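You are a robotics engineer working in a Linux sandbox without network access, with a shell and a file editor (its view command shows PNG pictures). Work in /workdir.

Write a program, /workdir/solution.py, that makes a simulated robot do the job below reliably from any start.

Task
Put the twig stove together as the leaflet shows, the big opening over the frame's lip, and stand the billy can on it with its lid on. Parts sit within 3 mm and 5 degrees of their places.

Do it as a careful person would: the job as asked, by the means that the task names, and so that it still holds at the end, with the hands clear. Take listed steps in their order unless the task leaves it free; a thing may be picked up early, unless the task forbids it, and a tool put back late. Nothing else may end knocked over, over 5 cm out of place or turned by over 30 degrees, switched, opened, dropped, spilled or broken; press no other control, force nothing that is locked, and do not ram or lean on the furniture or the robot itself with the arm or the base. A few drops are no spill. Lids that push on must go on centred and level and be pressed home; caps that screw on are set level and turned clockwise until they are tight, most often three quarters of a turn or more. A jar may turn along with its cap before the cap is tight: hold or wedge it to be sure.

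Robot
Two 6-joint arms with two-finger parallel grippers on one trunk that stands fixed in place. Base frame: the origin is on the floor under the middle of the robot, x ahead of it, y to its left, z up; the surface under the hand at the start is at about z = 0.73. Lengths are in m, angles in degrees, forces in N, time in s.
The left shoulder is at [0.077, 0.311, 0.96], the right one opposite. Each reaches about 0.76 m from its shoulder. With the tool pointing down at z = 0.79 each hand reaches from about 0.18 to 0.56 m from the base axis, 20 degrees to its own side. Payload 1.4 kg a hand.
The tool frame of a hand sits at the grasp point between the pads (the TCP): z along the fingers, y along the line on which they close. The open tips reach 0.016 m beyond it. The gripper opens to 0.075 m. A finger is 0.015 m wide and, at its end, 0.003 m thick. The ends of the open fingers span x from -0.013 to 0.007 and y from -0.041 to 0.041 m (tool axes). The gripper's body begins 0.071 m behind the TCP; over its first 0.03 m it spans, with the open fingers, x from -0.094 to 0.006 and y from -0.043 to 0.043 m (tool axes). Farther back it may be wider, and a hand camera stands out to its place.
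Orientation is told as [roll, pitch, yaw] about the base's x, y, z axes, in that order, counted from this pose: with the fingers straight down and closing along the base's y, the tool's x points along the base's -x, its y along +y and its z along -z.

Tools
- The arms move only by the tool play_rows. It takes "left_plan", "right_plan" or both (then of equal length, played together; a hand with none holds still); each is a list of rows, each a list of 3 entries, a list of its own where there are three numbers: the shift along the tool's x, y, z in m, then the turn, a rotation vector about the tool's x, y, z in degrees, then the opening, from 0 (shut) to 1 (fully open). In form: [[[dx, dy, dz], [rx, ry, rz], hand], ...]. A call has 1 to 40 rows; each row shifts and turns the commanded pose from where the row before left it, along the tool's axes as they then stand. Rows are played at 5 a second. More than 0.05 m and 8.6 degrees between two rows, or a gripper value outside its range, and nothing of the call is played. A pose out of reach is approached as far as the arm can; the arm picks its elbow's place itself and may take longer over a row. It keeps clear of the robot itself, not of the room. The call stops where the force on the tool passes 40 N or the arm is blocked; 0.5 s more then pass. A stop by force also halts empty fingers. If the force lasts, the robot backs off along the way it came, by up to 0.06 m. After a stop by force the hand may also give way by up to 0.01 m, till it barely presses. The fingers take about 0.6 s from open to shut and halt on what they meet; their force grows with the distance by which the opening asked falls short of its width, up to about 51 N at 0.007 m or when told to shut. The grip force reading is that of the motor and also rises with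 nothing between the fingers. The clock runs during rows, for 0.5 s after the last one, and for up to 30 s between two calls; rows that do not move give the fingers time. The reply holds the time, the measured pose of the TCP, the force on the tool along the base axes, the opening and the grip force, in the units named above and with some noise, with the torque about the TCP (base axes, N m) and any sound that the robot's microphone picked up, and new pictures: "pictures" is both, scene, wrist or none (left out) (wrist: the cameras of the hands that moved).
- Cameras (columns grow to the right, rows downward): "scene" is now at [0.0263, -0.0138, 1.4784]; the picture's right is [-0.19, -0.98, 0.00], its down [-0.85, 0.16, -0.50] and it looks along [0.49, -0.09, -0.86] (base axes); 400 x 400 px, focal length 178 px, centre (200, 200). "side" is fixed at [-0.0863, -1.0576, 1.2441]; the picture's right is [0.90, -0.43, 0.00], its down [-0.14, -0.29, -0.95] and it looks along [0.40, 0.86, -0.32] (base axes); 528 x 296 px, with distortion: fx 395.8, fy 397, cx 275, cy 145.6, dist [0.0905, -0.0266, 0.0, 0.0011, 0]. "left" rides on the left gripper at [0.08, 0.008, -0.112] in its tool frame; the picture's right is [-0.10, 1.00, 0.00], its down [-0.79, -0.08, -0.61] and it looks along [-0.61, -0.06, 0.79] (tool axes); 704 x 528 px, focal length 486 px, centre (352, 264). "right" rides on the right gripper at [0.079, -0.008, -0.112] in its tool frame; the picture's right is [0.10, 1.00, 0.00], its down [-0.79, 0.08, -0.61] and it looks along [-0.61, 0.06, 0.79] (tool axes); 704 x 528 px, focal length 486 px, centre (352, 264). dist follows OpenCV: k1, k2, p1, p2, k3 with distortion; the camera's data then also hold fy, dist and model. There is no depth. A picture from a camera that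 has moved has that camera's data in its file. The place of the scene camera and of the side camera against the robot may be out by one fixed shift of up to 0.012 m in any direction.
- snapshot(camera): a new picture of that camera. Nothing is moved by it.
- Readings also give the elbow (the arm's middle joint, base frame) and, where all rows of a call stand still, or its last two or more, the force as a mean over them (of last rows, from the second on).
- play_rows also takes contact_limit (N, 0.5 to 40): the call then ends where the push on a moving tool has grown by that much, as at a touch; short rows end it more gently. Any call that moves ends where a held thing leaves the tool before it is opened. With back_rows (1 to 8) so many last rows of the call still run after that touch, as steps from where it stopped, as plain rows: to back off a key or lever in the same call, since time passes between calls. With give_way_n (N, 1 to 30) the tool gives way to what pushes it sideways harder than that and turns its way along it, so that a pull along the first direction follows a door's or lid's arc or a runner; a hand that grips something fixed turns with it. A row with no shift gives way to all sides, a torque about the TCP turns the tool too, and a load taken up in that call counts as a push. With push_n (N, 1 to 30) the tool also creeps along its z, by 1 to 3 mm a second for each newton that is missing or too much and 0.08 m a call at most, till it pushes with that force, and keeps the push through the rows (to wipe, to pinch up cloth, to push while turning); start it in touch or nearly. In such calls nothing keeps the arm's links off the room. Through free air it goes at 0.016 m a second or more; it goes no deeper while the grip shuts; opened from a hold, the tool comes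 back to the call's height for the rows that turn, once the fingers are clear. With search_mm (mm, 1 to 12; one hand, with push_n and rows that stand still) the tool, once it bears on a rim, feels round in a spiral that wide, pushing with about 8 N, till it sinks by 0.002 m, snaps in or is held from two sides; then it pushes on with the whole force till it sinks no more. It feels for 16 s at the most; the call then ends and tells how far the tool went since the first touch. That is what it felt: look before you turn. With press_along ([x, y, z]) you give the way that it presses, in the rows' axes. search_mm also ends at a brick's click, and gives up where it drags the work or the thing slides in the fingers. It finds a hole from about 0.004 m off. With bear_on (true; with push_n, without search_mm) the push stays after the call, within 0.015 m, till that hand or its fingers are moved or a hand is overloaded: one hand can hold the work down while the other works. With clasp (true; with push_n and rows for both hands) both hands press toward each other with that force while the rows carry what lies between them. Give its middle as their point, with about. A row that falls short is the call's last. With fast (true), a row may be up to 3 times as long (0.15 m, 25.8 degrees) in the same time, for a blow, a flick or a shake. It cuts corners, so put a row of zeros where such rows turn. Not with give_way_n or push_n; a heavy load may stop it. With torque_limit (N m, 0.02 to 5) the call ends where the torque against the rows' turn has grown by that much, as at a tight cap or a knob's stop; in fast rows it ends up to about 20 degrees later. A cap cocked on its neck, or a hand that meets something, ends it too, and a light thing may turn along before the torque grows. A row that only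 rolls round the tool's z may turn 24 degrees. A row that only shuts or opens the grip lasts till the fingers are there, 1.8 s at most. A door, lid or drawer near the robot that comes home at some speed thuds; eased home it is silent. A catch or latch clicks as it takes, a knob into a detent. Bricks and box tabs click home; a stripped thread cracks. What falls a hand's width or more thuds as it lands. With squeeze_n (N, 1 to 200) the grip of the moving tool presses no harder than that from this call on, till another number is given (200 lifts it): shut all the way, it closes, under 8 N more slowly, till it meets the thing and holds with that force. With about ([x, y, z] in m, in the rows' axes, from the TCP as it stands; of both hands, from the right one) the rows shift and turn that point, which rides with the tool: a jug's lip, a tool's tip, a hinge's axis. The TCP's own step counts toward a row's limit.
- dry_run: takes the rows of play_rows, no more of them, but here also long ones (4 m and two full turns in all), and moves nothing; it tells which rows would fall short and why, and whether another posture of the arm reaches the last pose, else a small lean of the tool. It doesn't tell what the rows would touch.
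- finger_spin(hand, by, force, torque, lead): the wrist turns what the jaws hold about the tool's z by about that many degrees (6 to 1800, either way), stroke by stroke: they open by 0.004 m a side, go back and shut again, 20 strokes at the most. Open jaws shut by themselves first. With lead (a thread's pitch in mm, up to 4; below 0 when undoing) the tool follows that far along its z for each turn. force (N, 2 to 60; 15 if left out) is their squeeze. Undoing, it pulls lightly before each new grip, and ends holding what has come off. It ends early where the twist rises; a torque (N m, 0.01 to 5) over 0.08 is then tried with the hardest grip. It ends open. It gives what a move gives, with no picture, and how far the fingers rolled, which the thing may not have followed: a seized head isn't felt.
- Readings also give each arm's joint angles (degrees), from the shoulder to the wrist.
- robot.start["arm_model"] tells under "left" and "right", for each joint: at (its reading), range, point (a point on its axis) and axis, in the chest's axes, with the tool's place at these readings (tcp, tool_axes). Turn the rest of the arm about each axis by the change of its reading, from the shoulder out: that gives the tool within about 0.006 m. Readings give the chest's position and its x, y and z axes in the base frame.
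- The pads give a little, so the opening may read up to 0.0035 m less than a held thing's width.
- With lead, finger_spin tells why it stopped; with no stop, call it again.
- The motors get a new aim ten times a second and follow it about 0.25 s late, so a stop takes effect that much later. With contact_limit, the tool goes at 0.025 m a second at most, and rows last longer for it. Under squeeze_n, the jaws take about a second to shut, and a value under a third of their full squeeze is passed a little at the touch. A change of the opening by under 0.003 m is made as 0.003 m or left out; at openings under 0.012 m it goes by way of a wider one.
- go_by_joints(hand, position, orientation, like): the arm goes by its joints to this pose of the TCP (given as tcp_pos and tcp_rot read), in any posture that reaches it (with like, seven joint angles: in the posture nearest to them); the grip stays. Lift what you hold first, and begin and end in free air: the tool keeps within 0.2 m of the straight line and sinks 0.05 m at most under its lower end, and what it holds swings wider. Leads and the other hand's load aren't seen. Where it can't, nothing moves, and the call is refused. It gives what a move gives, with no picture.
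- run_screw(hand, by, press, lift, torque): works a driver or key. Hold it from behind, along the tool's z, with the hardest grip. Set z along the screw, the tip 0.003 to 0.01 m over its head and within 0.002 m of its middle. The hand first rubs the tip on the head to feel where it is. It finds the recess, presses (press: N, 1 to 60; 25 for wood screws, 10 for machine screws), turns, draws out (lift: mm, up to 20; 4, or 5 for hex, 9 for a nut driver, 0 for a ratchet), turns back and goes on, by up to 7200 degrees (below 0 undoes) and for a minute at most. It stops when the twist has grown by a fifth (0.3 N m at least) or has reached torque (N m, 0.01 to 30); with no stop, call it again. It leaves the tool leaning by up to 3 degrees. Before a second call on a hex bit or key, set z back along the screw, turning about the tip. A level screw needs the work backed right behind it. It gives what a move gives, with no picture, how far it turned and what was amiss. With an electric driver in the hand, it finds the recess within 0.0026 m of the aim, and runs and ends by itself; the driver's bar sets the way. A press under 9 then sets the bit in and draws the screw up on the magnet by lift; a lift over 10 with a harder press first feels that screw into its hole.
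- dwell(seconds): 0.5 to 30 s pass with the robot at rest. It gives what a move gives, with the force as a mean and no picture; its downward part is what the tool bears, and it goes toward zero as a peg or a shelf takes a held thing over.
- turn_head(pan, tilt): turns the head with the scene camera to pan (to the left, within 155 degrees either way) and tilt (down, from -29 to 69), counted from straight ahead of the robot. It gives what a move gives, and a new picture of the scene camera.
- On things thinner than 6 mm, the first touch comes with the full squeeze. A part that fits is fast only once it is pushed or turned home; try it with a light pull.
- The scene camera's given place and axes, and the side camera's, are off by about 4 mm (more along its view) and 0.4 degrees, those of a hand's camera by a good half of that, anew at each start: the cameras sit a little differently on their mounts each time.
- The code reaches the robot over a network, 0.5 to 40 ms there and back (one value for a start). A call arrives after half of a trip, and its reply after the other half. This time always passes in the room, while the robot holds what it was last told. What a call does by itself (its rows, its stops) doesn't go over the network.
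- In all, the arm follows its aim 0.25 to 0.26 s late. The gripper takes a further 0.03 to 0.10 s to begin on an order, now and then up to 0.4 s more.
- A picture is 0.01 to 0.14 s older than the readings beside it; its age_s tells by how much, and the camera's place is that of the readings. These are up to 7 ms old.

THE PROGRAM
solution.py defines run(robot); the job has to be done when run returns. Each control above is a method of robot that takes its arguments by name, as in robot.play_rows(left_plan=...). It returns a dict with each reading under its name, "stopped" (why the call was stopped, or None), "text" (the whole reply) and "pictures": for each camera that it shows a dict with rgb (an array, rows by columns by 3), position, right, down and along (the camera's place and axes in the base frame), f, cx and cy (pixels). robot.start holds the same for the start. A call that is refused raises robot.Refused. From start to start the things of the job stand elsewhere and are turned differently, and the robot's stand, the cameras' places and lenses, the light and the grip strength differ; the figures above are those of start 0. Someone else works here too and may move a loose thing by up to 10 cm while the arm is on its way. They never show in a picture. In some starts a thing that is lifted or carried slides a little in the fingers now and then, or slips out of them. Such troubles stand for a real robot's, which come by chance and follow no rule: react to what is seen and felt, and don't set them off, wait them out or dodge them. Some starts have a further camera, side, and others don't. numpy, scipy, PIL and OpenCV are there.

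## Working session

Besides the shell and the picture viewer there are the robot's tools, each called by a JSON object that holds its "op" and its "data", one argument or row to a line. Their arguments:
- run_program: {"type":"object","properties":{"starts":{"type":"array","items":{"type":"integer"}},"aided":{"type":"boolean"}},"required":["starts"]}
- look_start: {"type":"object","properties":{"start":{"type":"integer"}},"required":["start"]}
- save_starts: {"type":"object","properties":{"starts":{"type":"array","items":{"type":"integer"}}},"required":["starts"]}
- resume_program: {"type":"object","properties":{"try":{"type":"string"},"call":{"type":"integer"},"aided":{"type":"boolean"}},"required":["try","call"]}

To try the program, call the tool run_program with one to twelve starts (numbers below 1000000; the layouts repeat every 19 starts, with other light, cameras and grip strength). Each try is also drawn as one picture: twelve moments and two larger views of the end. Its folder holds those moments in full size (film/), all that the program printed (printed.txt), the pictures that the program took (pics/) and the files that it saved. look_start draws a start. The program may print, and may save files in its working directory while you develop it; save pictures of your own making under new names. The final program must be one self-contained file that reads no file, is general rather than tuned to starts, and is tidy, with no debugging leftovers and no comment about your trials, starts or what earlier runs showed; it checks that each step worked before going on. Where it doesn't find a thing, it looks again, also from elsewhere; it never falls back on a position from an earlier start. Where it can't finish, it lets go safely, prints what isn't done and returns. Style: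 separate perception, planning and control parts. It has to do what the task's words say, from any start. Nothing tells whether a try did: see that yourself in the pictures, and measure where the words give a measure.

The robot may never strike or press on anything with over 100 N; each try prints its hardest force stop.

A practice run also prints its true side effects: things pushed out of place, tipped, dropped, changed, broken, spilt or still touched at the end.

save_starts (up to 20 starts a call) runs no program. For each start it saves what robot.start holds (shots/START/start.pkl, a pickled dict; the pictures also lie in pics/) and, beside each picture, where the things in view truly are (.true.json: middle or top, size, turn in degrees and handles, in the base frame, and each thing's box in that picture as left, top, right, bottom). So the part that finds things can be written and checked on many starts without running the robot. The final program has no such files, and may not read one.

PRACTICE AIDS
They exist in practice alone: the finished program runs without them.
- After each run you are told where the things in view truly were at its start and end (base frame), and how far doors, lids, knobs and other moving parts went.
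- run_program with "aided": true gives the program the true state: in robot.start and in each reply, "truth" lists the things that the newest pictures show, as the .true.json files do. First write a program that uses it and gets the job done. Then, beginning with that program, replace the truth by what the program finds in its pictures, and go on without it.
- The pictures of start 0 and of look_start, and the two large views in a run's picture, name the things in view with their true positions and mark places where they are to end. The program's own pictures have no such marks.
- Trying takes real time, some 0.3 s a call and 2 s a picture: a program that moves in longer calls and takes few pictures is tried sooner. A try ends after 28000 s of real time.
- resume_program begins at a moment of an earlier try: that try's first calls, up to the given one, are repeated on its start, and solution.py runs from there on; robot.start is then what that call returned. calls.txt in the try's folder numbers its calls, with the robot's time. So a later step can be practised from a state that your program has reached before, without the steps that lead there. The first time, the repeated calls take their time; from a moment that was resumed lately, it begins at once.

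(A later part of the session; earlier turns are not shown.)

```bash
cd /workdir; cat src/04* src/05*
```

```text
# ======================================================================================================
# Perception: fitting edge models to one picture
# ======================================================================================================

Edges = namedtuple('Edges', 'points pixels normals slopes')
Fit = namedtuple('Fit', 'pose information pull share count merit')      # share of its points that meet an edge
NO_FIT = Fit(None, None, None, 0.0, 0, -np.inf)

ORIENTATIONS = 8
EDGE_NOISE = 0.7
INDEPENDENT_POINTS = 40
CHANCE_HITS = 0.3


def camera_pose(picture):
    u, _, v = np.linalg.svd(np.array([picture['right'], picture['down'], picture['along']]).T)
    return pose(u @ v, picture['position'])


def project(picture, points):
    """Pixels of points that are given in the camera's axes."""
    depth = np.maximum(points[..., 2:], 0.01)
    return points[..., :2] / depth * picture['f'] + (picture['cx'] - 0.5, picture['cy'] - 0.5)


def free_view(picture, mount, opening):
    """The part of a hand camera's picture that its own gripper leaves free."""
    free = np.ones(picture['rgb'].shape[:2], np.uint8)
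    finger = np.array([(8, -1, 17), (-9, -1, 17), (8, 4, 17), (-9, 4, 17), (9, 13, -40), (9, 25, -66),
                       (9, -1, -66), (-60, -1, -66), (-60, 25, -66)]) * MM + (0, opening * FULL_OPENING / 2, 0)
    body = np.array(list(itertools.product((-90, 9), (-48, 48), (-66, -110)))) * MM
    for part in (finger, finger * (1, -1, 1), body):
        corners = project(picture, apply(inverse(mount), part))
        cv2.fillConvexPoly(free, cv2.convexHull(corners.astype(np.int32)), 0)
    return cv2.erode(free, np.ones((13, 13), np.uint8), borderValue=0) > 0


def visible_edges(picture, free, place, members, blocked):
    """The edge points that a camera sees of a rigid group.

    place is the group's pose in the camera's axes, members are (shape, pose in the group), and blocked
    tells for points in the camera's axes whether something else hides them.
    """
    eye = inverse(place)[:3, 3]
    outlines = [shape.outline(apply(inverse(at), eye)) for shape, at in members]
    points = np.vstack([apply(at, p) for (p, _), (_, at) in zip(outlines, members)])
    directions = np.vstack([d @ at[:3, :3].T for (_, d), (_, at) in zip(outlines, members)])
    seen = apply(place, points)
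    pixels = project(picture, seen)
    tangents = project(picture, apply(place, points + directions * MM)) - pixels
    lengths = np.linalg.norm(tangents, axis=1) + 1e-9
    keep = ((seen[:, 2] > 0.03) & (lengths * seen[:, 2] > 0.25 * MM * picture['f'])
            & (pixels > 0).all(1) & (pixels < free.shape[::-1]).all(1))
    keep[keep] = free[pixels[keep, 1].astype(int), pixels[keep, 0].astype(int)]
    for shape, at in members:
        keep[keep] = ~shape.hides(apply(inverse(at), eye), apply(inverse(at), points[keep]))
    keep[keep] = ~blocked(seen[keep])
    normals = tangents[keep, ::-1] * (-1, 1) / lengths[keep, None]
    seen = seen[keep]
    across = np.column_stack([normals, -(normals * seen[:, :2]).sum(1) / seen[:, 2]]) * picture['f'] / seen[:, 2:]
    across = across @ place[:3, :3]
    slopes = np.hstack([across, np.cross(points[keep], across)])
    return Edges(points[keep], pixels[keep], normals, slopes)


def edge_information(slopes, weights):
    """Weights of edge points as measurements; neighbours share their errors, so they count for less."""
    weights = weights * min(1, INDEPENDENT_POINTS / (weights.sum() + 1e-9)) / EDGE_NOISE ** 2
    return slopes.T @ (slopes * weights[:, None]), weights


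class Photo:
    """A hand camera's picture, prepared for finding edge models in it."""

    def __init__(self, picture, free):
        self.picture, self.free = picture, free
        image = picture['rgb'].astype(np.float32)
        self.image = cv2.GaussianBlur(np.log(image + 0.35 * np.median(image)), (0, 0), 0.7)
        self.random = np.random.default_rng(0)
        self.levels = self._edge_maps()

    def _edge_maps(self):
        """How edge-like each pixel is for each orientation, at four degrees of blur."""
        gx, gy = (cv2.Sobel(self.image, cv2.CV_32F, *order, scale=1 / 8) for order in ((1, 0), (0, 1)))
        xx, xy, yy = (cv2.blur(cv2.transform(g, np.full((1, 3), 1 / 3)), (3, 3)) for g in (gx * gx, gx * gy, gy * gy))
        angles = np.arange(ORIENTATIONS) * np.pi / ORIENTATIONS
        across = [np.sqrt(np.maximum(c * c * xx + 2 * c * s * xy + s * s * yy, 0))
                  for c, s in zip(np.cos(angles).tolist(), np.sin(angles).tolist())]
        pyramids = []
        for k in range(ORIENTATIONS):
            strength = np.maximum(across[k] - across[k - ORIENTATIONS // 2], 0) * self.free
            pyramid = [strength / (strength + 0.03)]
            for _ in range(3):
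                pyramid.append(cv2.pyrDown(pyramid[-1]))
            pyramids.append([np.pad(cv2.GaussianBlur(m, (0, 0), 0.7) - 0.7 * cv2.GaussianBlur(m, (0, 0), 3), 1)
                             for m in pyramid])
        return [np.array(maps) for maps in zip(*pyramids)]

    def _scores(self, edges, places, level):
        maps = self.levels[level]
        bins = np.round(np.arctan2(edges.normals[:, 1], edges.normals[:, 0]) / np.pi * ORIENTATIONS).astype(int)
        pixels = project(self.picture, apply(places.astype(np.float32), edges.points.astype(np.float32)))
        cells = np.clip(pixels / 2 ** level + 1.5, 0, np.array(maps.shape[:0:-1]) - 1).astype(int)
        return maps[bins % ORIENTATIONS, cells[..., 1], cells[..., 0]].mean(1)

    def _draw(self, covariance, count):
        return self.random.normal(size=(count, 6)) @ np.linalg.cholesky(covariance).T

    def _search(self, edges, place, covariance, modes):
        """Poses near place at which the edges fit well, with their scores: a coarse to fine random search."""
        total = len(edges.points)
        edges = Edges(*(column[::max(1, total // 130)] for column in edges))
        metric = edges.slopes.T @ edges.slopes / len(edges.points)
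        prior = np.linalg.inv(covariance)
        start = int(np.clip(np.log2(np.sqrt(np.trace(metric @ covariance)) / 2.5), 0, 2))
        volume = np.sqrt(np.linalg.det(np.eye(6) + covariance @ metric / 4 ** start))
        motions = self._draw(covariance, int(np.clip(30 * volume, 300, 6000)))
        motions = motions[np.argsort(-self._scores(edges, place @ twist(motions), start))]
        found = []
        while len(motions) and len(found) < modes:
            best, apart = motions[:1], motions - motions[0]
            motions = motions[((apart @ metric) * apart).sum(1) > 4 ** (start + 1)]
            for level in (start, start, max(start - 1, 0), max(start - 1, 0), 0):
                steps = self._draw(np.linalg.inv(metric / 4 ** level / 0.7 + prior), 160)
                trials = np.vstack([best, best[np.arange(160) % len(best)] + steps])
                scores = self._scores(edges, place @ twist(trials), level) - 0.002 * ((trials @ prior) * trials).sum(1)
                best = trials[np.argsort(-scores)[:8]]
            found.append((scores.max() * np.sqrt(total), place @ twist(best[0])))
        return found

    def _nearest_edges(self, edges, blur):
        """For each edge point the offset to the picture's nearest edge, and that edge's weight."""
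        span = np.arange(-int(2.5 * blur) - 1.5, int(2.5 * blur) + 1.6, 0.5)
        profile = 0
        for along in range(-2, 3):
            centres = edges.pixels + along * edges.normals[:, ::-1] * (-1, 1)
            grid = (centres[:, None] + span[:, None] * edges.normals[:, None]).astype(np.float32)
            profile = profile + cv2.remap(self.image, grid, None, cv2.INTER_LINEAR, borderMode=cv2.BORDER_REPLICATE)
        slope = np.sqrt((((profile[:, 2:] - profile[:, :-2]) / 5) ** 2).mean(2))
        before, middle, after, span = slope[:, :-2], slope[:, 1:-1], slope[:, 2:], span[2:-2]
        merit = np.minimum(middle, 0.08) * (middle >= before) * (middle > after) * np.exp(-0.5 * (span / blur) ** 2)
        peak = np.arange(len(merit)), merit.argmax(1)
        vertex = 0.25 * (before - after)[peak] / ((before - 2 * middle + after)[peak] - 1e-9)
        weights = np.clip((middle[peak] - 0.007) / 0.025, 0, 1) * (merit[peak] > 0)
        return span[peak[1]] + np.clip(vertex, -0.5, 0.5), weights

    def _refine(self, edges_at, place, expected, covariance):
        prior = np.linalg.inv(covariance)
        for blur in (2.0, 1.4, 1.0, 1.0):
            edges = edges_at(place)
            if len(edges.points) < 12:
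                return NO_FIT
            offsets, strengths = self._nearest_edges(edges, blur)
            motion, back = np.zeros(6), motion_between(place, expected)
            for _ in range(4):
                misses = offsets - edges.slopes @ motion
                information, weights = edge_information(edges.slopes, strengths / (1 + (misses / (0.5 * blur)) ** 2))
                motion = np.linalg.solve(information + prior, edges.slopes.T @ (weights * offsets) + prior @ back)
            place = place @ twist(motion)
        misses = offsets - edges.slopes @ motion
        hits = strengths * (abs(misses) < 1)
        merit = (hits - CHANCE_HITS).sum() - back @ prior @ back
        return Fit(place, information, edges.slopes.T @ (weights * misses), hits.mean(), len(hits), merit)

    def match(self, members, guesses, covariance, blocked):
        """The best fit of a rigid group near any of the guessed poses (camera's axes)."""
        def edges_at(place):
            return visible_edges(self.picture, self.free, place, members, blocked)

        found = []
        for guess in guesses:
            edges = edges_at(guess)
            if len(edges.points) >= 12:
                modes = 6 if len(guesses) == 1 else 2
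                found += [(*mode, guess) for mode in self._search(edges, guess, covariance, modes)]
        found.sort(key=lambda mode: -mode[0])
        fits = [self._refine(edges_at, place, guess, covariance) for _, place, guess in found[:2 + len(guesses) // 3]]
        return max(fits, key=lambda fit: fit.merit, default=NO_FIT)



# ======================================================================================================
# Perception: likely places of a thing in the head camera's picture
# ======================================================================================================

Tint = namedtuple('Tint', 'mean scatter')            # log brightness, red over green, green over blue
Blob = namedtuple('Blob', 'tint height radius')

BENCH_TINT = Tint((0, 0, 0), (0.13, 0.017, 0.022))
IRON = Tint((-0.42, -0.01, -0.04), (0.13, 0.017, 0.025))
RUST = Tint((-0.29, 0.04, -0.03), (0.14, 0.02, 0.025))
TAN = Tint((-0.21, 0.08, 0.17), (0.2, 0.03, 0.06))
GREEN = Tint((-0.35, -0.16, 0.16), (0.22, 0.07, 0.07))

CELL = 5 * MM
BENCH_GRID = np.stack(np.meshgrid(np.arange(0.2, 0.8, CELL), np.arange(-0.56, 0.56, CELL), indexing='ij'), -1)


def bench_colours(picture, height):
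    """For each cell of the bench the colour that shows at that height over it, against the bench's own."""
    points = np.dstack([BENCH_GRID, np.full(BENCH_GRID.shape[:2], BENCH_Z + height)])
    pixels = project(picture, apply(inverse(camera_pose(picture)), points)).astype(np.float32)
    image = cv2.remap(picture['rgb'].astype(np.float32), pixels, None, cv2.INTER_LINEAR)
    red, green, blue = np.moveaxis(np.log(cv2.GaussianBlur(image, (0, 0), 1) + 8), -1, 0)
    colours = np.dstack([(red + green + blue) / 3, red - green, green - blue])
    return colours - np.median(colours[(abs(BENCH_GRID - (0.48, 0)) < (0.17, 0.35)).all(-1)], 0)


def likeness(colours, tint):
    return np.exp(-0.5 * (((colours - tint.mean) / tint.scatter) ** 2).sum(-1))


def free_to_the_left(picture, outline):
    """The y up to which the bench is bare to the left of the things that have these outline points."""
    eye = np.array(picture['position'])
    shadow = eye + (outline - eye) * (BENCH_Z - eye[2]) / (outline[:, 2:] - eye[2])
    x, y = np.moveaxis(BENCH_GRID, -1, 0)
    strip = (y > shadow[:, 1].max() + 20 * MM) & (abs(x - 0.51) < 0.14)
    coloured = np.linalg.norm(bench_colours(picture, 0)[..., 1:], axis=-1) > 0.08
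    taken = (coloured & strip).sum(0) >= 3
    return y[0, taken.argmax() if taken.any() else -1] - 10 * MM


def likely_place(picture, blob, tints, taken):
    """The bench point at which a blob of these tints stands out most; taken are (point, radius) to skip."""
    colours = bench_colours(picture, blob.height)
    own = np.max([likeness(colours, tint) for tint in tints], 0)
    share = own / (own + likeness(colours, BENCH_TINT) + 0.03)
    distance = np.hypot(*np.mgrid[-30:31, -30:31]) * CELL
    disc, ring = distance < blob.radius, abs(distance - 1.5 * blob.radius - 10 * MM) < 10 * MM
    score = cv2.filter2D(share, -1, disc / disc.sum() - ring / ring.sum())
    for point, radius in taken:
        score[np.linalg.norm(BENCH_GRID - point, axis=-1) < radius] = -1
    return BENCH_GRID[np.unravel_index(score.argmax(), score.shape)]
```

```bash
cd /workdir; cat src/06*
```

```text
# ======================================================================================================
# Perception: one Kalman filter over the places of the things and the errors of the arms
# ======================================================================================================

SEEN_WELL, SEEN = 0.62, 0.48                         # share of a model's edge points that meet an edge
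FEWEST_POINTS = 35
SURPRISE = 22
FIT_FLOOR, GROUP_FLOOR = spread(0.15, 0.1), spread(1.0, 0.7)
SEARCH_FLOOR = spread(0.8, 0.6)
PINCHED = spread((1.5, 0.4, 1.5), (0.6, 1.5, 0.6))
UNKNOWN_PLACE = spread((16, 16, 0.5), (0.15, 0.15, 8))


def on_bench_spread(millimetres, degrees):
    return spread((millimetres, millimetres, 0.01), (0.01, 0.01, degrees))


class Body:
    """Something rigid whose pose is estimated against its parent (None: the base frame)."""

    def __init__(self, parent, local, covariance):
        self.parent, self.local, self.prior = parent, local, covariance

    @property
    def pose(self):
        return self.local if self.parent is None else self.parent.pose @ self.local

    def slopes(self):
        return adjoint(self.pose)

    def correct(self, change):
        self.local = self.local @ twist(change)


class Thing(Body):
    """A part of the kit or a holder. It is lost until a hand camera has found it."""

    def __init__(self, name, shape, blob, holder=None, slot=None):
        super().__init__(holder, np.eye(4) if slot is None else slot, spread((1.5, 0.6, 0.5), (1.5, 0.4, 0.5)))
        self.name, self.shape, self.blob, self.lost = name, shape, blob, holder is None

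    @property
    def root(self):
        return self.parent.root if isinstance(self.parent, Thing) else self

    @property
    def on_bench(self):
        return self.parent is None

    @property
    def in_hand(self):
        return not self.on_bench and self.root is self

    def about_pads(self, covariance):
        """A held thing's covariance from one that is given about the pads, in the tool's axes."""
        carry = adjoint(inverse(self.local) @ shift(z=PAD_MIDDLE))
        return carry @ covariance @ carry.T

    @property
    def slip(self):
        """How far the thing may have shifted when it is not where it is expected."""
        if self.in_hand:
            return self.about_pads(spread((5, 1, 5), (2, 8, 2)))
        return on_bench_spread(7, 5) if self.on_bench else spread(2.5, 2.5)


class Arm:
    """An arm's readings and how they err: each joint has an offset, sags under weight and has play."""
    OFFSET, SAG, PLAY = slice(0, 6), slice(6, 12), slice(12, 18)
    PLAY_SPREAD = np.array([0.11, 0.14, 0.08, 0.15, 0.1, 0.06]) * DEG
    parent = None

    def __init__(self, side, tool, picture):
        self.side, self.read, self.opening, self.lens = side, backward(side, tool)[0], 1.0, picture
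        self.errors = np.r_[np.zeros(6), np.array([0, 0.7, 1.5, 4.5, 4.5, 0]) * DEG, np.zeros(6)]
        self.prior = np.diag(np.r_[np.array([1, 1.3, 1.3, 2.2, 1.6, 2.2, 0, 0.7, 2, 1.5, 2, 0]) * DEG,
                                   self.PLAY_SPREAD] ** 2)
        self.mount = inverse(tool) @ camera_pose(picture)
        self.tool = Body(self, np.eye(4), spread(2, 0.05))
        self.camera = Body(self.tool, self.mount, spread((1.7, 1.7, 2.5), 0.2))
        self.correct(0)

    def error_at(self, joints):
        errors = self.errors
        return errors[self.OFFSET] + errors[self.SAG] * gravity_levers(self.side, joints) + errors[self.PLAY]

    def solve(self, tools):
        """True joint angles for true poses of the tool, and their slack."""
        return backward(self.side, tools @ inverse(self.tool.local), self.errors[self.OFFSET])

    def slopes(self):
        columns = jacobian(self.side, self.joints)
        return np.hstack([columns, columns * gravity_levers(self.side, self.joints), columns])

    def correct(self, change):
        self.errors = self.errors + change
        self.joints = self.read + self.error_at(self.read + self.errors[self.OFFSET])
        self.pose = forward(self.side, self.joints).tool


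class World:
    """The estimates of all bodies with their joint covariance."""

    def __init__(self, arms, things):
        self.arms, self.things = arms, things
        bodies = [body for arm in arms for body in (arm, arm.tool, arm.camera)] + things
        ends = np.cumsum([len(body.prior) for body in bodies])
        self.index = {body: slice(end - len(body.prior), end) for body, end in zip(bodies, ends)}
        self.covariance = np.zeros((ends[-1], ends[-1]))
        for body in bodies:
            self.loosen(body, body.prior)

    def other(self, arm):
        return self.arms[arm is self.arms[0]]

    def family(self, thing):
        """A thing and all that it carries."""
        return [thing] + [member for child in self.things if child.parent is thing for member in self.family(child)]

    def held(self, arm):
        return next((thing for thing in self.things if thing.parent is arm.tool), None)

    def members(self, things):
        return [(thing.shape, inverse(things[0].pose) @ thing.pose) for thing in things]

    def scene(self):
        """The poses of the things that are neither lost nor in a hand."""
        return {thing: thing.pose for thing in self.things if thing.root.on_bench and not thing.root.lost}

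    def load(self, arm):
        """Balls, in the tool's axes, that stand for what an arm holds."""
        held = self.held(arm)
        points = [apply(held.local @ at, shape.skeleton) for shape, at in self.members(self.family(held))] if held else []
        return np.pad(np.vstack(points + [np.zeros((0, 3))]), ((0, 0), (0, 1)), constant_values=2 * MM)

    def _slopes(self, body, against):
        """How a body's small motion against another, in its own axes, depends on the state."""
        result = np.zeros((6, len(self.covariance)))
        for link, sign in ((body, 1), (against, -1)):
            while link is not None:
                result[:, self.index[link]] += sign * link.slopes()
                link = link.parent
        return adjoint(inverse(body.pose)) @ result

    def doubt(self, body, against):
        slopes = self._slopes(body, against)
        return slopes @ self.covariance @ slopes.T

    def loosen(self, body, covariance):
        self.covariance[self.index[body], self.index[body]] += covariance

    def put(self, thing, parent, local, covariance):
        """Starts a thing's estimate afresh."""
        thing.parent, thing.local = parent, local
        self.covariance[self.index[thing]] = self.covariance[:, self.index[thing]] = 0
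        self.loosen(thing, covariance)

    def attach(self, thing, parent, covariance):
        """From now on a thing goes with this parent; covariance tells how far it may shift as that begins."""
        change = np.eye(len(self.covariance))
        change[self.index[thing]] = self._slopes(thing, parent)
        thing.local, thing.parent = thing.pose if parent is None else inverse(parent.pose) @ thing.pose, parent
        self.covariance = change @ self.covariance @ change.T
        self.loosen(thing, covariance)

    def take_reading(self, arm, tool):
        """Follows an arm to a new reading; the farther a joint has turned, the less is known of its play."""
        read = backward(arm.side, tool)[0]
        travel, arm.read = abs(read - arm.read), read
        kept = np.r_[np.ones(12), np.exp(-travel / (20 * DEG))]
        self.covariance[self.index[arm]] *= kept[:, None]
        self.covariance[:, self.index[arm]] *= kept
        self.loosen(arm, np.diag(np.r_[np.zeros(12), arm.PLAY_SPREAD ** 2 * (1 - np.exp(-travel / (2 * DEG)))]))
        arm.correct(arm.errors * (kept - 1))

    def pinch(self, arm, part, grip):
        """From now on a part goes with a hand, whose pads have centred it and turned it flat to them."""
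        in_plane = motion_between(grip, inverse(part.pose) @ arm.tool.pose) * (1, 0, 1, 0, 1, 0)
        part.parent, part.local = arm.tool, inverse(grip @ twist(in_plane))
        self.put(part, arm.tool, part.local, part.about_pads(PINCHED if part.shape.sheet else 4 * PINCHED))

    def absorb(self, arm, thing, fit, floor):
        """Takes in a fit. If it is a surprise, the thing is taken to have slipped."""
        step = motion_between(inverse(arm.camera.pose) @ thing.pose, fit.pose)
        evidence = fit.information @ step + fit.pull
        miss = np.linalg.solve(fit.information + np.linalg.inv(spread(30, 20)), evidence)
        slopes = self._slopes(thing, arm.camera)

        def weighed(vectors):
            expected = slopes @ self.covariance @ slopes.T + floor
            return np.linalg.solve(np.eye(6) + fit.information @ expected, vectors)

        if miss @ weighed(fit.information @ miss) > SURPRISE:
            self.loosen(thing, thing.slip)
        gain = self.covariance @ slopes.T
        change = gain @ weighed(evidence)
        self.covariance = self.covariance - gain @ weighed(fit.information) @ gain.T
        self.covariance = (self.covariance + self.covariance.T) / 2
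        for body, index in self.index.items():
            body.correct(change[index])

    def screen(self, arm, camera, apart):
        """A test of which points (axes of that camera pose) the other arm or things not in apart hide."""
        other = self.other(arm)
        centres, radii = arm_balls(other.side, other.joints, other.opening)
        centres = apply(inverse(camera), centres)
        solids = [(thing.shape, inverse(thing.pose) @ camera) for thing in self.things
                  if thing not in apart and not thing.root.lost]

        def blocked(points):
            along = np.clip(points @ centres.T / (points ** 2).sum(1, keepdims=True), 0, 1)
            hidden = (np.linalg.norm(along[..., None] * points[:, None] - centres, axis=2) < radii + MM).any(1)
            for shape, place in solids:
                hidden |= shape.hides(place[:3, 3], apply(place, points))
            return hidden

        return blocked

    def shown(self, arm, camera, group, members=None):
        """The edges of a group, or of members in its stead, that a hand camera would see from a pose."""
        return visible_edges(arm.lens, free_view(arm.lens, arm.mount, arm.opening), inverse(camera) @ group[0].pose,
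                             members or self.members(group), self.screen(arm, camera, group))


class Sighting:
    """One picture of a hand camera, compared with the world and taken into it."""

    def __init__(self, world, arm, picture):
        self.world, self.arm = world, arm
        world.take_reading(arm, camera_pose(picture) @ inverse(arm.mount))
        self.photo = Photo(picture, free_view(picture, arm.mount, arm.opening))

    def _in_camera(self, thing):
        return inverse(self.arm.camera.pose) @ thing.pose

    def follow(self, group):
        """The evidence that a rigid group is near its expected place: above 0 for it, below 0 against it."""
        thing, world, photo = group[0], self.world, self.photo
        members, expected = world.members(group), self._in_camera(thing)
        count = len(world.shown(self.arm, self.arm.camera.pose, group).points)
        if count < FEWEST_POINTS:
            return 0.0
        blocked = world.screen(self.arm, self.arm.camera.pose, group)
        near = 3 * world.doubt(thing, self.arm.camera) + SEARCH_FLOOR
        fit, edge_on = photo.match(members, [expected], near, blocked), thing.shape.edge_on(inverse(expected)[:3, 3])
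        if fit.share < SEEN_WELL and not edge_on:
            wide = photo.match(members, [expected], near + thing.slip, blocked)
            if wide.share > SEEN_WELL and wide.count > 2 * FEWEST_POINTS and wide.merit > 1.3 * fit.merit + 5:
                fit = wide
        if fit.share < SEEN:
            return (fit.share - SEEN_WELL) * count * (count > 2 * FEWEST_POINTS)
        if not edge_on and fit.count >= FEWEST_POINTS:
            world.absorb(self.arm, thing, fit, FIT_FLOOR if len(group) == 1 else GROUP_FLOOR)
        return 1.0 if edge_on else (fit.share - CHANCE_HITS) * fit.count

    def check(self, focus):
        """Follows all groups in view, then the things in focus one by one. Tells the evidence for each."""
        evidence = {}
        for root in dict.fromkeys(thing.root for thing in focus + self.world.things if not thing.root.lost):
            group = self.world.family(root)
            evidence[root] = self.follow(group)
            if len(group) > 1 and evidence[root]:
                for thing in group:
                    if (thing in focus or evidence[root] < 0) and (thing is root or evidence[root] > 0):
                        evidence[thing] = max(self.follow([thing]), evidence.get(thing, -np.inf))
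        return evidence

    def search(self, thing):
        """Looks for a lost thing on the bench near its guessed place, at any turn; tells if it is there."""
        world, shape, group = self.world, thing.shape, self.world.family(thing)
        count = 24 // shape.symmetry if shape.symmetry else 1
        guesses = [self._in_camera(thing) @ turn('z', 15 * k) for k in range(count)]
        fit = self.photo.match(world.members(group), guesses, world.doubt(thing, self.arm.camera) + SEARCH_FLOOR,
                               world.screen(self.arm, self.arm.camera.pose, group))
        if fit.share < (SEEN + SEEN_WELL) / 2 or fit.count < 2 * FEWEST_POINTS:
            return False
        world.put(thing, None, upright(self.arm.camera.pose @ fit.pose), UNKNOWN_PLACE)
        world.absorb(self.arm, thing, fit, GROUP_FLOOR)
        return True

    def mark_turn(self, thing):
        """By how many degrees a thing's lip or handle shows turned from where it is expected, or None."""
        mark, place = thing.shape.mark, self._in_camera(thing)
        blocked = self.world.screen(self.arm, self.arm.camera.pose, self.world.family(thing))

        def hidden(points):
            return blocked(points) | mark.rest.hides(inverse(place)[:3, 3], apply(inverse(place), points))

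        guesses = [place @ turn('z', 360 * k / mark.turns) for k in range(mark.turns)]
        play = spread(0.8, (0.4, 0.4, 0.3 * mark.turns))
        fit = self.photo.match([(mark.shape, np.eye(4))], guesses, play, hidden)
        return yaw_of(inverse(place) @ fit.pose) if fit.share > SEEN and fit.merit > 6 else None
```

```bash
cd /workdir; cat src/07*
```

```text
# ======================================================================================================
# Planning: clearance and routes
# ======================================================================================================

ROUTE_MARGIN = 22 * MM
FAR_ENOUGH = 50 * MM
KIT_HEIGHT = 0.11
NEIGHBOUR_GAP = 0.165
PARKED = {side: backward(side, shift(0.27, y, 1.0) @ TOOL_DOWN)[0] for side, y in ((LEFT, 0.42), (RIGHT, -0.42))}


class Patch:
    """The kit's own part of the bench. Beside and behind it stand other people's things and the leaflet."""

    def __init__(self, footprints, bare_to=0.0):
        points, middles = np.vstack(footprints), [(f[:, 1].min() + f[:, 1].max()) / 2 for f in footprints]
        self.sides, self.low, self.high = ConvexHull(points).equations, points.min(0), points.max(0)
        left, right = max(max(middles) + NEIGHBOUR_GAP, bare_to) / MM, (min(middles) - NEIGHBOUR_GAP) / MM
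        bench, back, wide = BENCH_Z / MM, self.high[0] / MM + 15, (-2000, 2000)
        self.surroundings = room = Shape()
        room.bulk(wide, wide, (0, bench))
        room.bulk((200, 2000), (left, 2000), (0, bench + 30))
        room.bulk((470, 2000), (left, 2000), (0, bench + 195))
        room.bulk((200, 2000), (right, -2000), (0, bench + 195))
        for height in range(0, 400, 50):
            room.bulk((back + 0.35 * height, 2000), wide, (0, bench + height + 50))
        room.bulk((-2000, 140), wide, (0, 900))                                        # the robot's stand
        room.bulk((-2000, 70), (-90, 90), (0, 2000))                                   # and its neck

    def overhang(self, points):
        """How far points lie outside the patch."""
        return (points[..., :2] @ self.sides[:, :2].T + self.sides[:, 2]).max(-1)


def distance_to(solids, points):
    """Distance of points from solids, which are (shape, pose), as far as it matters."""
    result = np.full(points.shape[:-1], 2.2 * FAR_ENOUGH)
    for shape, place in solids:
        local = apply(inverse(place), points.reshape(-1, 3)).reshape(points.shape)
        near = np.maximum(shape.points.min(0) - local, local - shape.points.max(0)).max(-1) < result
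        result[near] = np.minimum(result[near], shape.distance(local[near]))
    return result


def solids_of(scene, but=()):
    return [(thing.shape, place) for thing, place in scene.items() if thing not in but]


class Space:
    """The room that one arm has among solids, at one opening of its fingers and with one load."""

    def __init__(self, patch, arm, solids, opening, load=(), other_arm=None, floor=BENCH_Z):
        self.patch, self.arm, self.solids, self.opening = patch, arm, solids, opening
        self.load, self.other_arm, self.floor = load, other_arm, floor

    def clearance(self, joints):
        centres, radii = arm_balls(self.arm.side, joints, self.opening, self.load)
        distance = np.minimum(distance_to(self.solids, centres), self.patch.surroundings.distance(centres))
        distance = np.minimum(distance, centres[..., 2] - self.floor)
        if self.other_arm:
            between = cdist(centres.reshape(-1, 3), self.other_arm[0]) - self.other_arm[1] - 15 * MM
            distance = np.minimum(distance, between.min(1).reshape(distance.shape))
        return np.minimum((distance - radii).min(-1), FAR_ENOUGH)


def joint_line(side, a, b, step):
    """Postures from a (left out) to b, the hand moving by about step between them."""
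    ends = forward(side, np.array([a, b])).tool[:, :3, 3]
    count = int(np.ceil((np.linalg.norm(ends[1] - ends[0]) + 0.2 * abs(b - a).max()) / step))
    return np.linspace(a, b, max(count, 1) + 1)[1:]


def plan_route(space, goal, random):
    """Corner postures of a short clear way to goal, or None: a lazily checked random roadmap."""
    arm, ends = space.arm, np.array([space.arm.joints, goal])
    tools, end_clearance = forward(arm.side, ends).tool, space.clearance(ends)

    def clear(joints):
        away = cdist(forward(arm.side, joints).tool[:, :3, 3], tools[:, :3, 3])
        return space.clearance(joints) > np.minimum((end_clearance - 2 * MM + 0.15 * away).min(1), ROUTE_MARGIN)

    if clear(joint_line(arm.side, *ends, 8 * MM)).all():
        return [goal]
    rises = [raised(tool, height) for tool in tools for height in (0.02, 0.05, 0.09, 0.13, 0.18)]
    scattered = tools[np.arange(200) % 2] @ twist(random.normal(size=(200, 6)) * np.repeat([0, 10 * DEG], 3))
    scattered[:, :3, 3] += random.normal(size=(200, 3)) * (0.05, 0.07, 0.05) + (-0.03, 0, 0.07)
    joints, slack = arm.solve(np.vstack([rises, scattered]))
    nodes = np.vstack([joints[slack > 2], PARKED[arm.side]])
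    nodes = np.vstack([ends, nodes[clear(nodes)]])
    tips = forward(arm.side, nodes).tool[:, :3, 3]
    cost, checked = cdist(tips, tips) + 0.15 * cdist(nodes, nodes) + 0.02, set()
    for _ in range(1000):
        towards_goal, way = dijkstra(cost, indices=1, return_predecessors=True)[1], [0]
        if towards_goal[0] < 0:
            break
        while way[-1] != 1:
            way.append(towards_goal[way[-1]])
        for a, b in zip(way, way[1:]):
            if (a, b) not in checked and not clear(joint_line(arm.side, nodes[a], nodes[b], 8 * MM)).all():
                cost[a, b] = cost[b, a] = 0
                break
            checked.add((a, b))
        else:
            return nodes[way[1:]]
    return None


# ======================================================================================================
# Planning: grips, and which arm takes which part to which seat
# ======================================================================================================

Grips = namedtuple('Grips', 'tools tilts opening rise')
Step = namedtuple('Step', 'parts base seats depth')      # depth: how far a part slides in to reach its seat
Move = namedtuple('Move', 'merit arm part grip seat')

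HOVER = 12 * MM
AMPLE, GOOD, USABLE = 16, 7, 1.5                         # merits: a move's least slack, or clearance in 1/4 mm


def grips(anchors, opening, rise, tilts=(-8, 0, 10, 20, 28, 36, 43, 50, 56)):
    """Tool poses in a thing's axes that pinch it across y at each anchor, from either end, at each tilt."""
    cases = list(itertools.product(anchors, (0, 180), tilts))
    tools = [anchor @ turn('z', flip) @ turn('y', -tilt) @ TOOL_DOWN @ shift(z=-PAD_MIDDLE)
             for anchor, flip, tilt in cases]
    return Grips(np.array(tools), np.array([abs(tilt) for *_, tilt in cases]), opening * MM / FULL_OPENING, rise * MM)


PLATE_GRIPS = grips([shift(x * MM, 0, 87 * MM) for x in (-20, 0, 20)], opening=24, rise=34)
GRIPS = {
    FEED_PLATE: PLATE_GRIPS,
    VENT_PLATE: PLATE_GRIPS,
    GRATE: grips([shift(z=32 * MM) @ turn('z', 90)], opening=28, rise=30),
    BAR: grips([shift(z=22 * MM)], opening=22, rise=26),
    CAN: grips([turn('z', a) @ shift(0, 42.5 * MM, 57 * MM) for a in range(0, 360, 20)], opening=28, rise=34),
    LID: grips([shift(z=24 * MM) @ turn('z', a) for a in range(0, 180, 20)], opening=44, rise=30),
    FRAME: grips([turn('z', a) @ shift(52 * MM, 52 * MM, 58 * MM) @ turn('z', b)
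                  for a in range(0, 360, 90) for b in (0, 90)], opening=40, rise=66),
}


def equal_turns(shape, any_turn=False):
    """The turns about its own axis in which a part may take its seat."""
    every = 20 if any_turn or not shape.symmetry else 360 // shape.symmetry
    return np.array([turn('z', angle) for angle in range(0, 360, every)])


def lift_out(part, scene):
    """How far a part has to rise to be clear of what it stands in or on."""
    heights = np.arange(26, 130, 4) * MM
    points = apply(scene[part], part.shape.skeleton) + heights[:, None, None] * (0, 0, 1)
    below = [(part.parent.shape, scene[part.parent])] if part.parent in scene else []
    return heights[np.argmax(distance_to(below, points).min(1) > HOVER)]


def merits(arm, tools, heights, space=None):
    """The merit of each tool pose with the vertical way over it: reach, and clearance if a space is given."""
    joints, slack = arm.solve(tools[..., None, :, :] + [shift(z=height) - np.eye(4) for height in heights])
    merit = np.minimum(slack.min(-1), AMPLE)
    within = merit > 0
    if space and within.any():
        merit[within] = np.minimum(merit[within], 4 * space.clearance(joints[within]).min(-1) / MM)
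    return merit


class MovePlanner:
    """Rates the ways in which the arms can take parts to their seats in a scene, real or imagined."""

    def __init__(self, world, patch):
        self.world, self.patch = world, patch

    def picks(self, arm, part, scene):
        """The grips in which an arm can take up a part, or the one in which it holds it, and their merits."""
        if part.parent is arm.tool:
            return inverse(part.local)[None], np.array([AMPLE])
        if part not in scene:
            return np.zeros((0, 4, 4)), np.zeros(0)
        options = GRIPS[part.shape]
        heights = np.linspace(0, max(options.rise, lift_out(part, scene)), 3)
        space = Space(self.patch, arm, solids_of(scene), options.opening)
        merit = merits(arm, scene[part] @ options.tools, heights, space)
        merit = np.minimum(merit, AMPLE - 0.002 * options.tilts ** 2)
        return options.tools[merit > 0], merit[merit > 0]

    def moves(self, step, scene, any_turn=False):
        """The best way to share out a step's parts among its seats, as a list of moves."""
        table = {}
        for part in step.parts:
            picks = {arm: self.picks(arm, part, scene) for arm in self.world.arms}
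            for k in range(len(step.seats)):
                table[part, k] = max((self._move(arm, part, picks[arm], step, k, scene, any_turn) for arm in picks),
                                     key=lambda move: move.merit)
        choices = [[table[pair] for pair in zip(step.parts, order)]
                   for order in itertools.permutations(range(len(step.seats)))]
        return max(choices, key=lambda moves: min(m.merit for m in moves) + 0.1 * sum(m.merit for m in moves))

    def _move(self, arm, part, picks, step, k, scene, any_turn):
        (tools, picking), base = picks, scene[step.base]
        if not len(tools):
            return Move(-100, arm, part, None, step.seats[k])
        seats = step.seats[k] @ equal_turns(part.shape, any_turn and part.shape is CAN)
        placing = (base @ seats[:, None] @ tools).reshape(-1, 4, 4)
        heights = np.linspace(0, step.depth + HOVER, 4)
        reach = np.minimum(merits(arm, placing, heights), np.tile(picking, len(seats)))
        best = np.argsort(-reach)[:40]
        beside = [(part.shape, base @ seat) for seat in step.seats[:k] + step.seats[k + 1:]]
        space = Space(self.patch, arm, solids_of(scene, [part]) + beside, GRIPS[part.shape].opening)
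        merit = np.minimum(reach[best], merits(arm, placing[best], heights, space))
        turned, grip = divmod(best[merit.argmax()], len(tools))
        return Move(merit.max(), arm, part, tools[grip], seats[turned])

    def rehearse(self, steps, scene, enough=0.0):
        """The least merit of all moves of these steps; the count ends once it is under enough."""
        scene, least = dict(scene), AMPLE
        for step in steps:
            for move in self.moves(step, scene, any_turn=True):
                scene[move.part], least = scene[step.base] @ move.seat, min(least, move.merit)
            if least < enough:
                break
        return least

    def reach(self, step, scene, bases):
        """By reach alone, a step's merit for each of many places of its base."""
        table = np.full((len(step.parts), len(step.seats), len(bases)), -1.0)
        for arm in self.world.arms:
            picks = [self.picks(arm, part, scene) for part in step.parts]
            tools = np.vstack([tools for tools, _ in picks])
            if not len(tools):
                continue
            tools, index = np.unique(tools, axis=0, return_inverse=True)
            shares = np.split(index.ravel(), np.cumsum([len(picking) for _, picking in picks]))
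            for (k, seat), turned in itertools.product(enumerate(step.seats), equal_turns(step.parts[0].shape)):
                near = np.linalg.norm((bases @ seat)[:, :2, 3] - SHOULDER[arm.side][:2], axis=1) < 0.68
                placing = merits(arm, bases[near, None] @ (seat @ turned @ tools), [step.depth + HOVER])
                for row, share, (_, picking) in zip(table[:, k], shares, picks):
                    row[near] = np.maximum(row[near], np.minimum(placing[:, share], picking).max(1, initial=-1))
        return np.max([table[range(len(order)), order].min(0)
                       for order in itertools.permutations(range(len(step.seats)))], 0)


# ======================================================================================================
# Planning: shifting things on the bench, so that the arms reach them
# ======================================================================================================

Stroke = namedtuple('Stroke', 'merit arm thing handle grip goal lift')

BENCH_MARGIN = 7 * MM
CARRY_HEIGHT = 85 * MM
HOLDER_LEEWAY, HOLDER_TURN = 38 * MM, 20


class BenchPlanner(MovePlanner):
    """Finds better places for the frame, the holders and the can, and the strokes that take them there."""

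    def imagined(self, thing, place, scene):
        """The scene with a thing, and all that it carries, at another place."""
        change = place @ inverse(scene[thing])
        return {**scene, **{member: change @ scene[member] for member in self.world.family(thing)}}

    def room_for(self, thing, places, scene):
        """Clearance of a thing at these places from the other things and from the patch's rim."""
        group = self.world.family(thing)
        others = solids_of(scene, group)
        points = np.vstack([apply(at, shape.skeleton) for shape, at in self.world.members(group)])
        points = apply(places, points[points[:, 2] < 22 * MM])
        room = np.minimum(distance_to(others, points), 22 * MM - self.patch.overhang(points)).min(-1)
        middles = apply(np.linalg.inv(places), np.array([place[:3, 3] for _, place in others]) + (0, 0, 10 * MM))
        return np.minimum(room, thing.shape.distance(middles).min(-1))

    def stroke(self, thing, goal, scene):
        """The best way for a free hand to slide a thing to goal, or else to carry it there, or None."""
        group = self.world.family(thing)
        path = np.vstack([[scene[thing]], line(scene[thing], goal, 8)])
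        room = self.room_for(thing, path, scene)
        slides = room.min() > min(BENCH_MARGIN - 2 * MM, room[0] - MM)
        if not slides:
            path = raised(path, CARRY_HEIGHT)
            if len(group) > 1 or self.room_for(thing, raised(path, -0.4 * CARRY_HEIGHT), scene).min() < BENCH_MARGIN:
                return None
        handles = [member for member in group if member.shape in GRIPS
                   and (member is thing or thing.shape is REST or member.shape in (FEED_PLATE, VENT_PLATE))]
        found = []
        for arm, handle in itertools.product(self.world.arms, handles):
            tools, merit = self.picks(arm, handle, scene)
            if self.world.held(arm) or not len(tools):
                continue
            options, grip = GRIPS[handle.shape], inverse(scene[thing]) @ scene[handle] @ tools
            on_the_way = Space(self.patch, arm, solids_of(scene, group), options.opening)
            merit = np.minimum(merit, merits(arm, path[:, None] @ grip, [0], on_the_way).min(0))
            merit = np.minimum(merit, merits(arm, goal @ grip, [0, options.rise / 2, options.rise], on_the_way))
            found.append(Stroke(merit.max() - 3 * (handle is not thing), arm, thing, handle, tools[merit.argmax()],
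                                goal, 0.0 if slides else CARRY_HEIGHT))
        return max((stroke for stroke in found if stroke.merit > USABLE), key=lambda s: s.merit, default=None)

    def _nearby(self, thing, centre, reach, turns, spacing, scene):
        """Free places for a thing around centre, with their distances and turns from where it is."""
        offsets = np.arange(-(reach // spacing), reach // spacing + 1) * spacing
        x, y, yaw = (axis.ravel() for axis in np.meshgrid(offsets, offsets, turns))
        x, y, yaw = np.array([x + centre[0, 3], y + centre[1, 3], yaw + yaw_of(centre)])[:, np.hypot(x, y) <= reach]
        places = twist(np.column_stack([x, y, 0 * x + BENCH_Z, 0 * x, 0 * x, yaw * DEG]))
        places = places[self.patch.overhang(places[:, :3, 3]) < 0]
        places = places[self.room_for(thing, places, scene) > BENCH_MARGIN]
        steps = inverse(scene[thing]) @ places
        return places, np.hypot(steps[:, 0, 3], steps[:, 1, 3]), abs(np.arctan2(steps[:, 1, 0], steps[:, 0, 0])) / DEG

    def site_stroke(self, frame, steps, scene):
        """The merit of the best site for the frame and the stroke that leads there, or part of the way."""
        places, distance, turned = self._nearby(frame, scene[frame], 0.3, np.arange(-180, 180, 10), 12 * MM, scene)
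        cost, merit = 20 * distance + 0.03 * turned, np.full(len(places), float(AMPLE))
        for step in steps:
            if step.base is frame and step.parts[0].shape is not CAN:
                merit = np.minimum(merit, self.reach(step, scene, places))
                places, cost, merit = places[merit > USABLE], cost[merit > USABLE], merit[merit > USABLE]
        best = (-100, -100, None)
        for k in np.argsort(cost - merit)[:80]:
            if merit[k] - cost[k] < best[0] + 0.5:
                break
            exact = self.rehearse(steps, self.imagined(frame, places[k], scene), max(USABLE, best[0] + cost[k]))
            if exact > max(USABLE, best[0] + cost[k]):
                stroke, extra = self.stroke(frame, places[k], scene), 0
                if not stroke and self.room_for(frame, line(scene[frame], places[k], 12), scene).min() > BENCH_MARGIN:
                    stroke, extra = self.stroke(frame, line(scene[frame], places[k], 2)[0], scene), 2
                if stroke:
                    best = max(best, (exact - cost[k] - extra - 4 * (stroke.lift > 0), exact, stroke), key=lambda b: b[0])
        return best[1:]

    def holder_stroke(self, holder, home, worth, scene):
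        """The stroke that takes a holder to the place of most worth within its leeway from home, or None."""
        turns = np.linspace(-HOLDER_TURN, HOLDER_TURN, 5)
        places, distance, turned = self._nearby(holder, home, HOLDER_LEEWAY, turns, HOLDER_LEEWAY / 3.01, scene)
        gains = [worth(self.imagined(holder, place, scene)) - worth(scene) for place in places]
        gains = gains - 20 * distance - 0.04 * turned
        strokes = (self.stroke(holder, places[k], scene) for k in np.argsort(-gains)[:25] if gains[k] > 1)
        return next(filter(None, strokes), None)

    def turning_stroke(self, step, scene):
        """The stroke that turns a step's part on the spot so that it can take its seat, or None."""
        part = step.parts[0]
        for angle in sorted(range(-150, 151, 30), key=abs):
            place = scene[part] @ turn('z', angle)
            if self.moves(step, self.imagined(part, place, scene))[0].merit > GOOD:
                stroke = self.stroke(part, place, scene)
                if stroke:
                    return stroke
        return None


# ======================================================================================================
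# Planning: where a hand camera should look from
# ======================================================================================================

def live_space(world, patch, arm, opening=None, other_postures=()):
    """The room that an arm has now. While a thing is lost, that is only what lies above the kit."""
    other = world.other(arm)
    floor = BENCH_Z + KIT_HEIGHT * any(thing.lost for thing in world.things)
    centres, radii = arm_balls(other.side, np.array([other.joints, *other_postures]), other.opening, world.load(other))
    return Space(patch, arm, solids_of(world.scene()), arm.opening if opening is None else opening, world.load(arm),
                 (centres.reshape(-1, 3), np.tile(radii, len(centres))), floor)


class ViewPlanner:
    """Draws camera poses that an arm can take around a point, and rates what they would show."""

    def __init__(self, world, space, random):
        self.world, self.space, self.arm, self.random = world, space, space.arm, random

    def _poses(self, middle, distances, elevations, avoid):
        count = 5000
        azimuth, roll = self.random.uniform(-np.pi, np.pi, (2, count))
        angles = np.column_stack([azimuth, np.pi / 2 + self.random.uniform(*elevations, count) * DEG, roll])
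        cameras = np.tile(np.eye(4), (count, 1, 1))
        cameras[:, :3, :3] = Rotation.from_euler('ZYZ', angles).as_matrix()
        cameras[:, :3, 3] = middle - cameras[:, :3, 2] * self.random.uniform(*distances, (count, 1))
        cameras = cameras @ turn('x', -9)
        joints, slack = self.arm.solve(cameras @ inverse(self.arm.camera.local))
        keep = slack > 8
        for place in avoid:
            keep &= np.linalg.norm(cameras[:, :3, 3] - place, axis=1) > 0.08
        cameras, joints = cameras[keep][:400], joints[keep][:400]
        keep = self.space.clearance(joints) > 30 * MM if len(joints) else []
        return list(zip(cameras[keep], joints[keep]))[:50]

    def _best(self, poses, worth):
        worths = [worth(camera) - 0.02 * abs(joints - self.arm.joints).max() for camera, joints in poses]
        return (max(worths), poses[np.argmax(worths)][1]) if poses else (-np.inf, None)

    def whole(self, thing, avoid):
        """Worth and posture of the view that best shows all of a thing, however it is turned."""
        group, halo = self.world.family(thing), Shape()
        points = np.vstack([apply(at, shape.skeleton) for shape, at in self.world.members(group)])
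        radius, height = np.hypot(*points[:, :2].T).max(), points[:, 2].max()
        halo.circle((0, 0, 0), radius / MM)
        halo.circle((0, 0, height / MM), 0.7 * radius / MM)
        middle = apply(thing.pose, np.array([0, 0, height / 3]))

        def worth(camera):
            shown = len(self.world.shown(self.arm, camera, group, [(halo, np.eye(4))]).points)
            return shown / len(halo.points) - np.linalg.norm(camera[:3, 3] - middle)

        return self._best(self._poses(middle, (0.17 + radius, 0.27 + radius), (32, 75), avoid), worth)

    def fitting(self, part, base, avoid):
        """Worth and posture of the view that best adds to the other hand's in telling a part against its base."""
        other, lever = self.world.other(self.arm), np.diag(np.repeat([1, 0.06 ** 2], 3))

        def information(arm, camera, thing):
            slopes = self.world.shown(arm, camera, [thing]).slopes
            usable = len(slopes) > 1.5 * FEWEST_POINTS and not thing.shape.edge_on((inverse(thing.pose) @ camera)[:3, 3])
            return edge_information(slopes, np.full(len(slopes), 0.15 * usable))[0]

        known = {thing: np.linalg.inv(spread(2, 2)) + 0.3 * information(other, other.camera.pose, thing)
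                 for thing in (part, base)}

        def worth(camera):
            errors = [np.linalg.inv(known[thing] + information(self.arm, camera, thing)) for thing in known]
            return -np.sqrt(np.trace(sum(errors) @ lever)) / MM

        middle = part.pose[:3, 3] * (1, 1, 0) + (0, 0, (3 * part.pose[2, 3] + base.pose[2, 3]) / 4)
        return self._best(self._poses(middle, (0.22, 0.36), (15, 60), avoid), worth)
```

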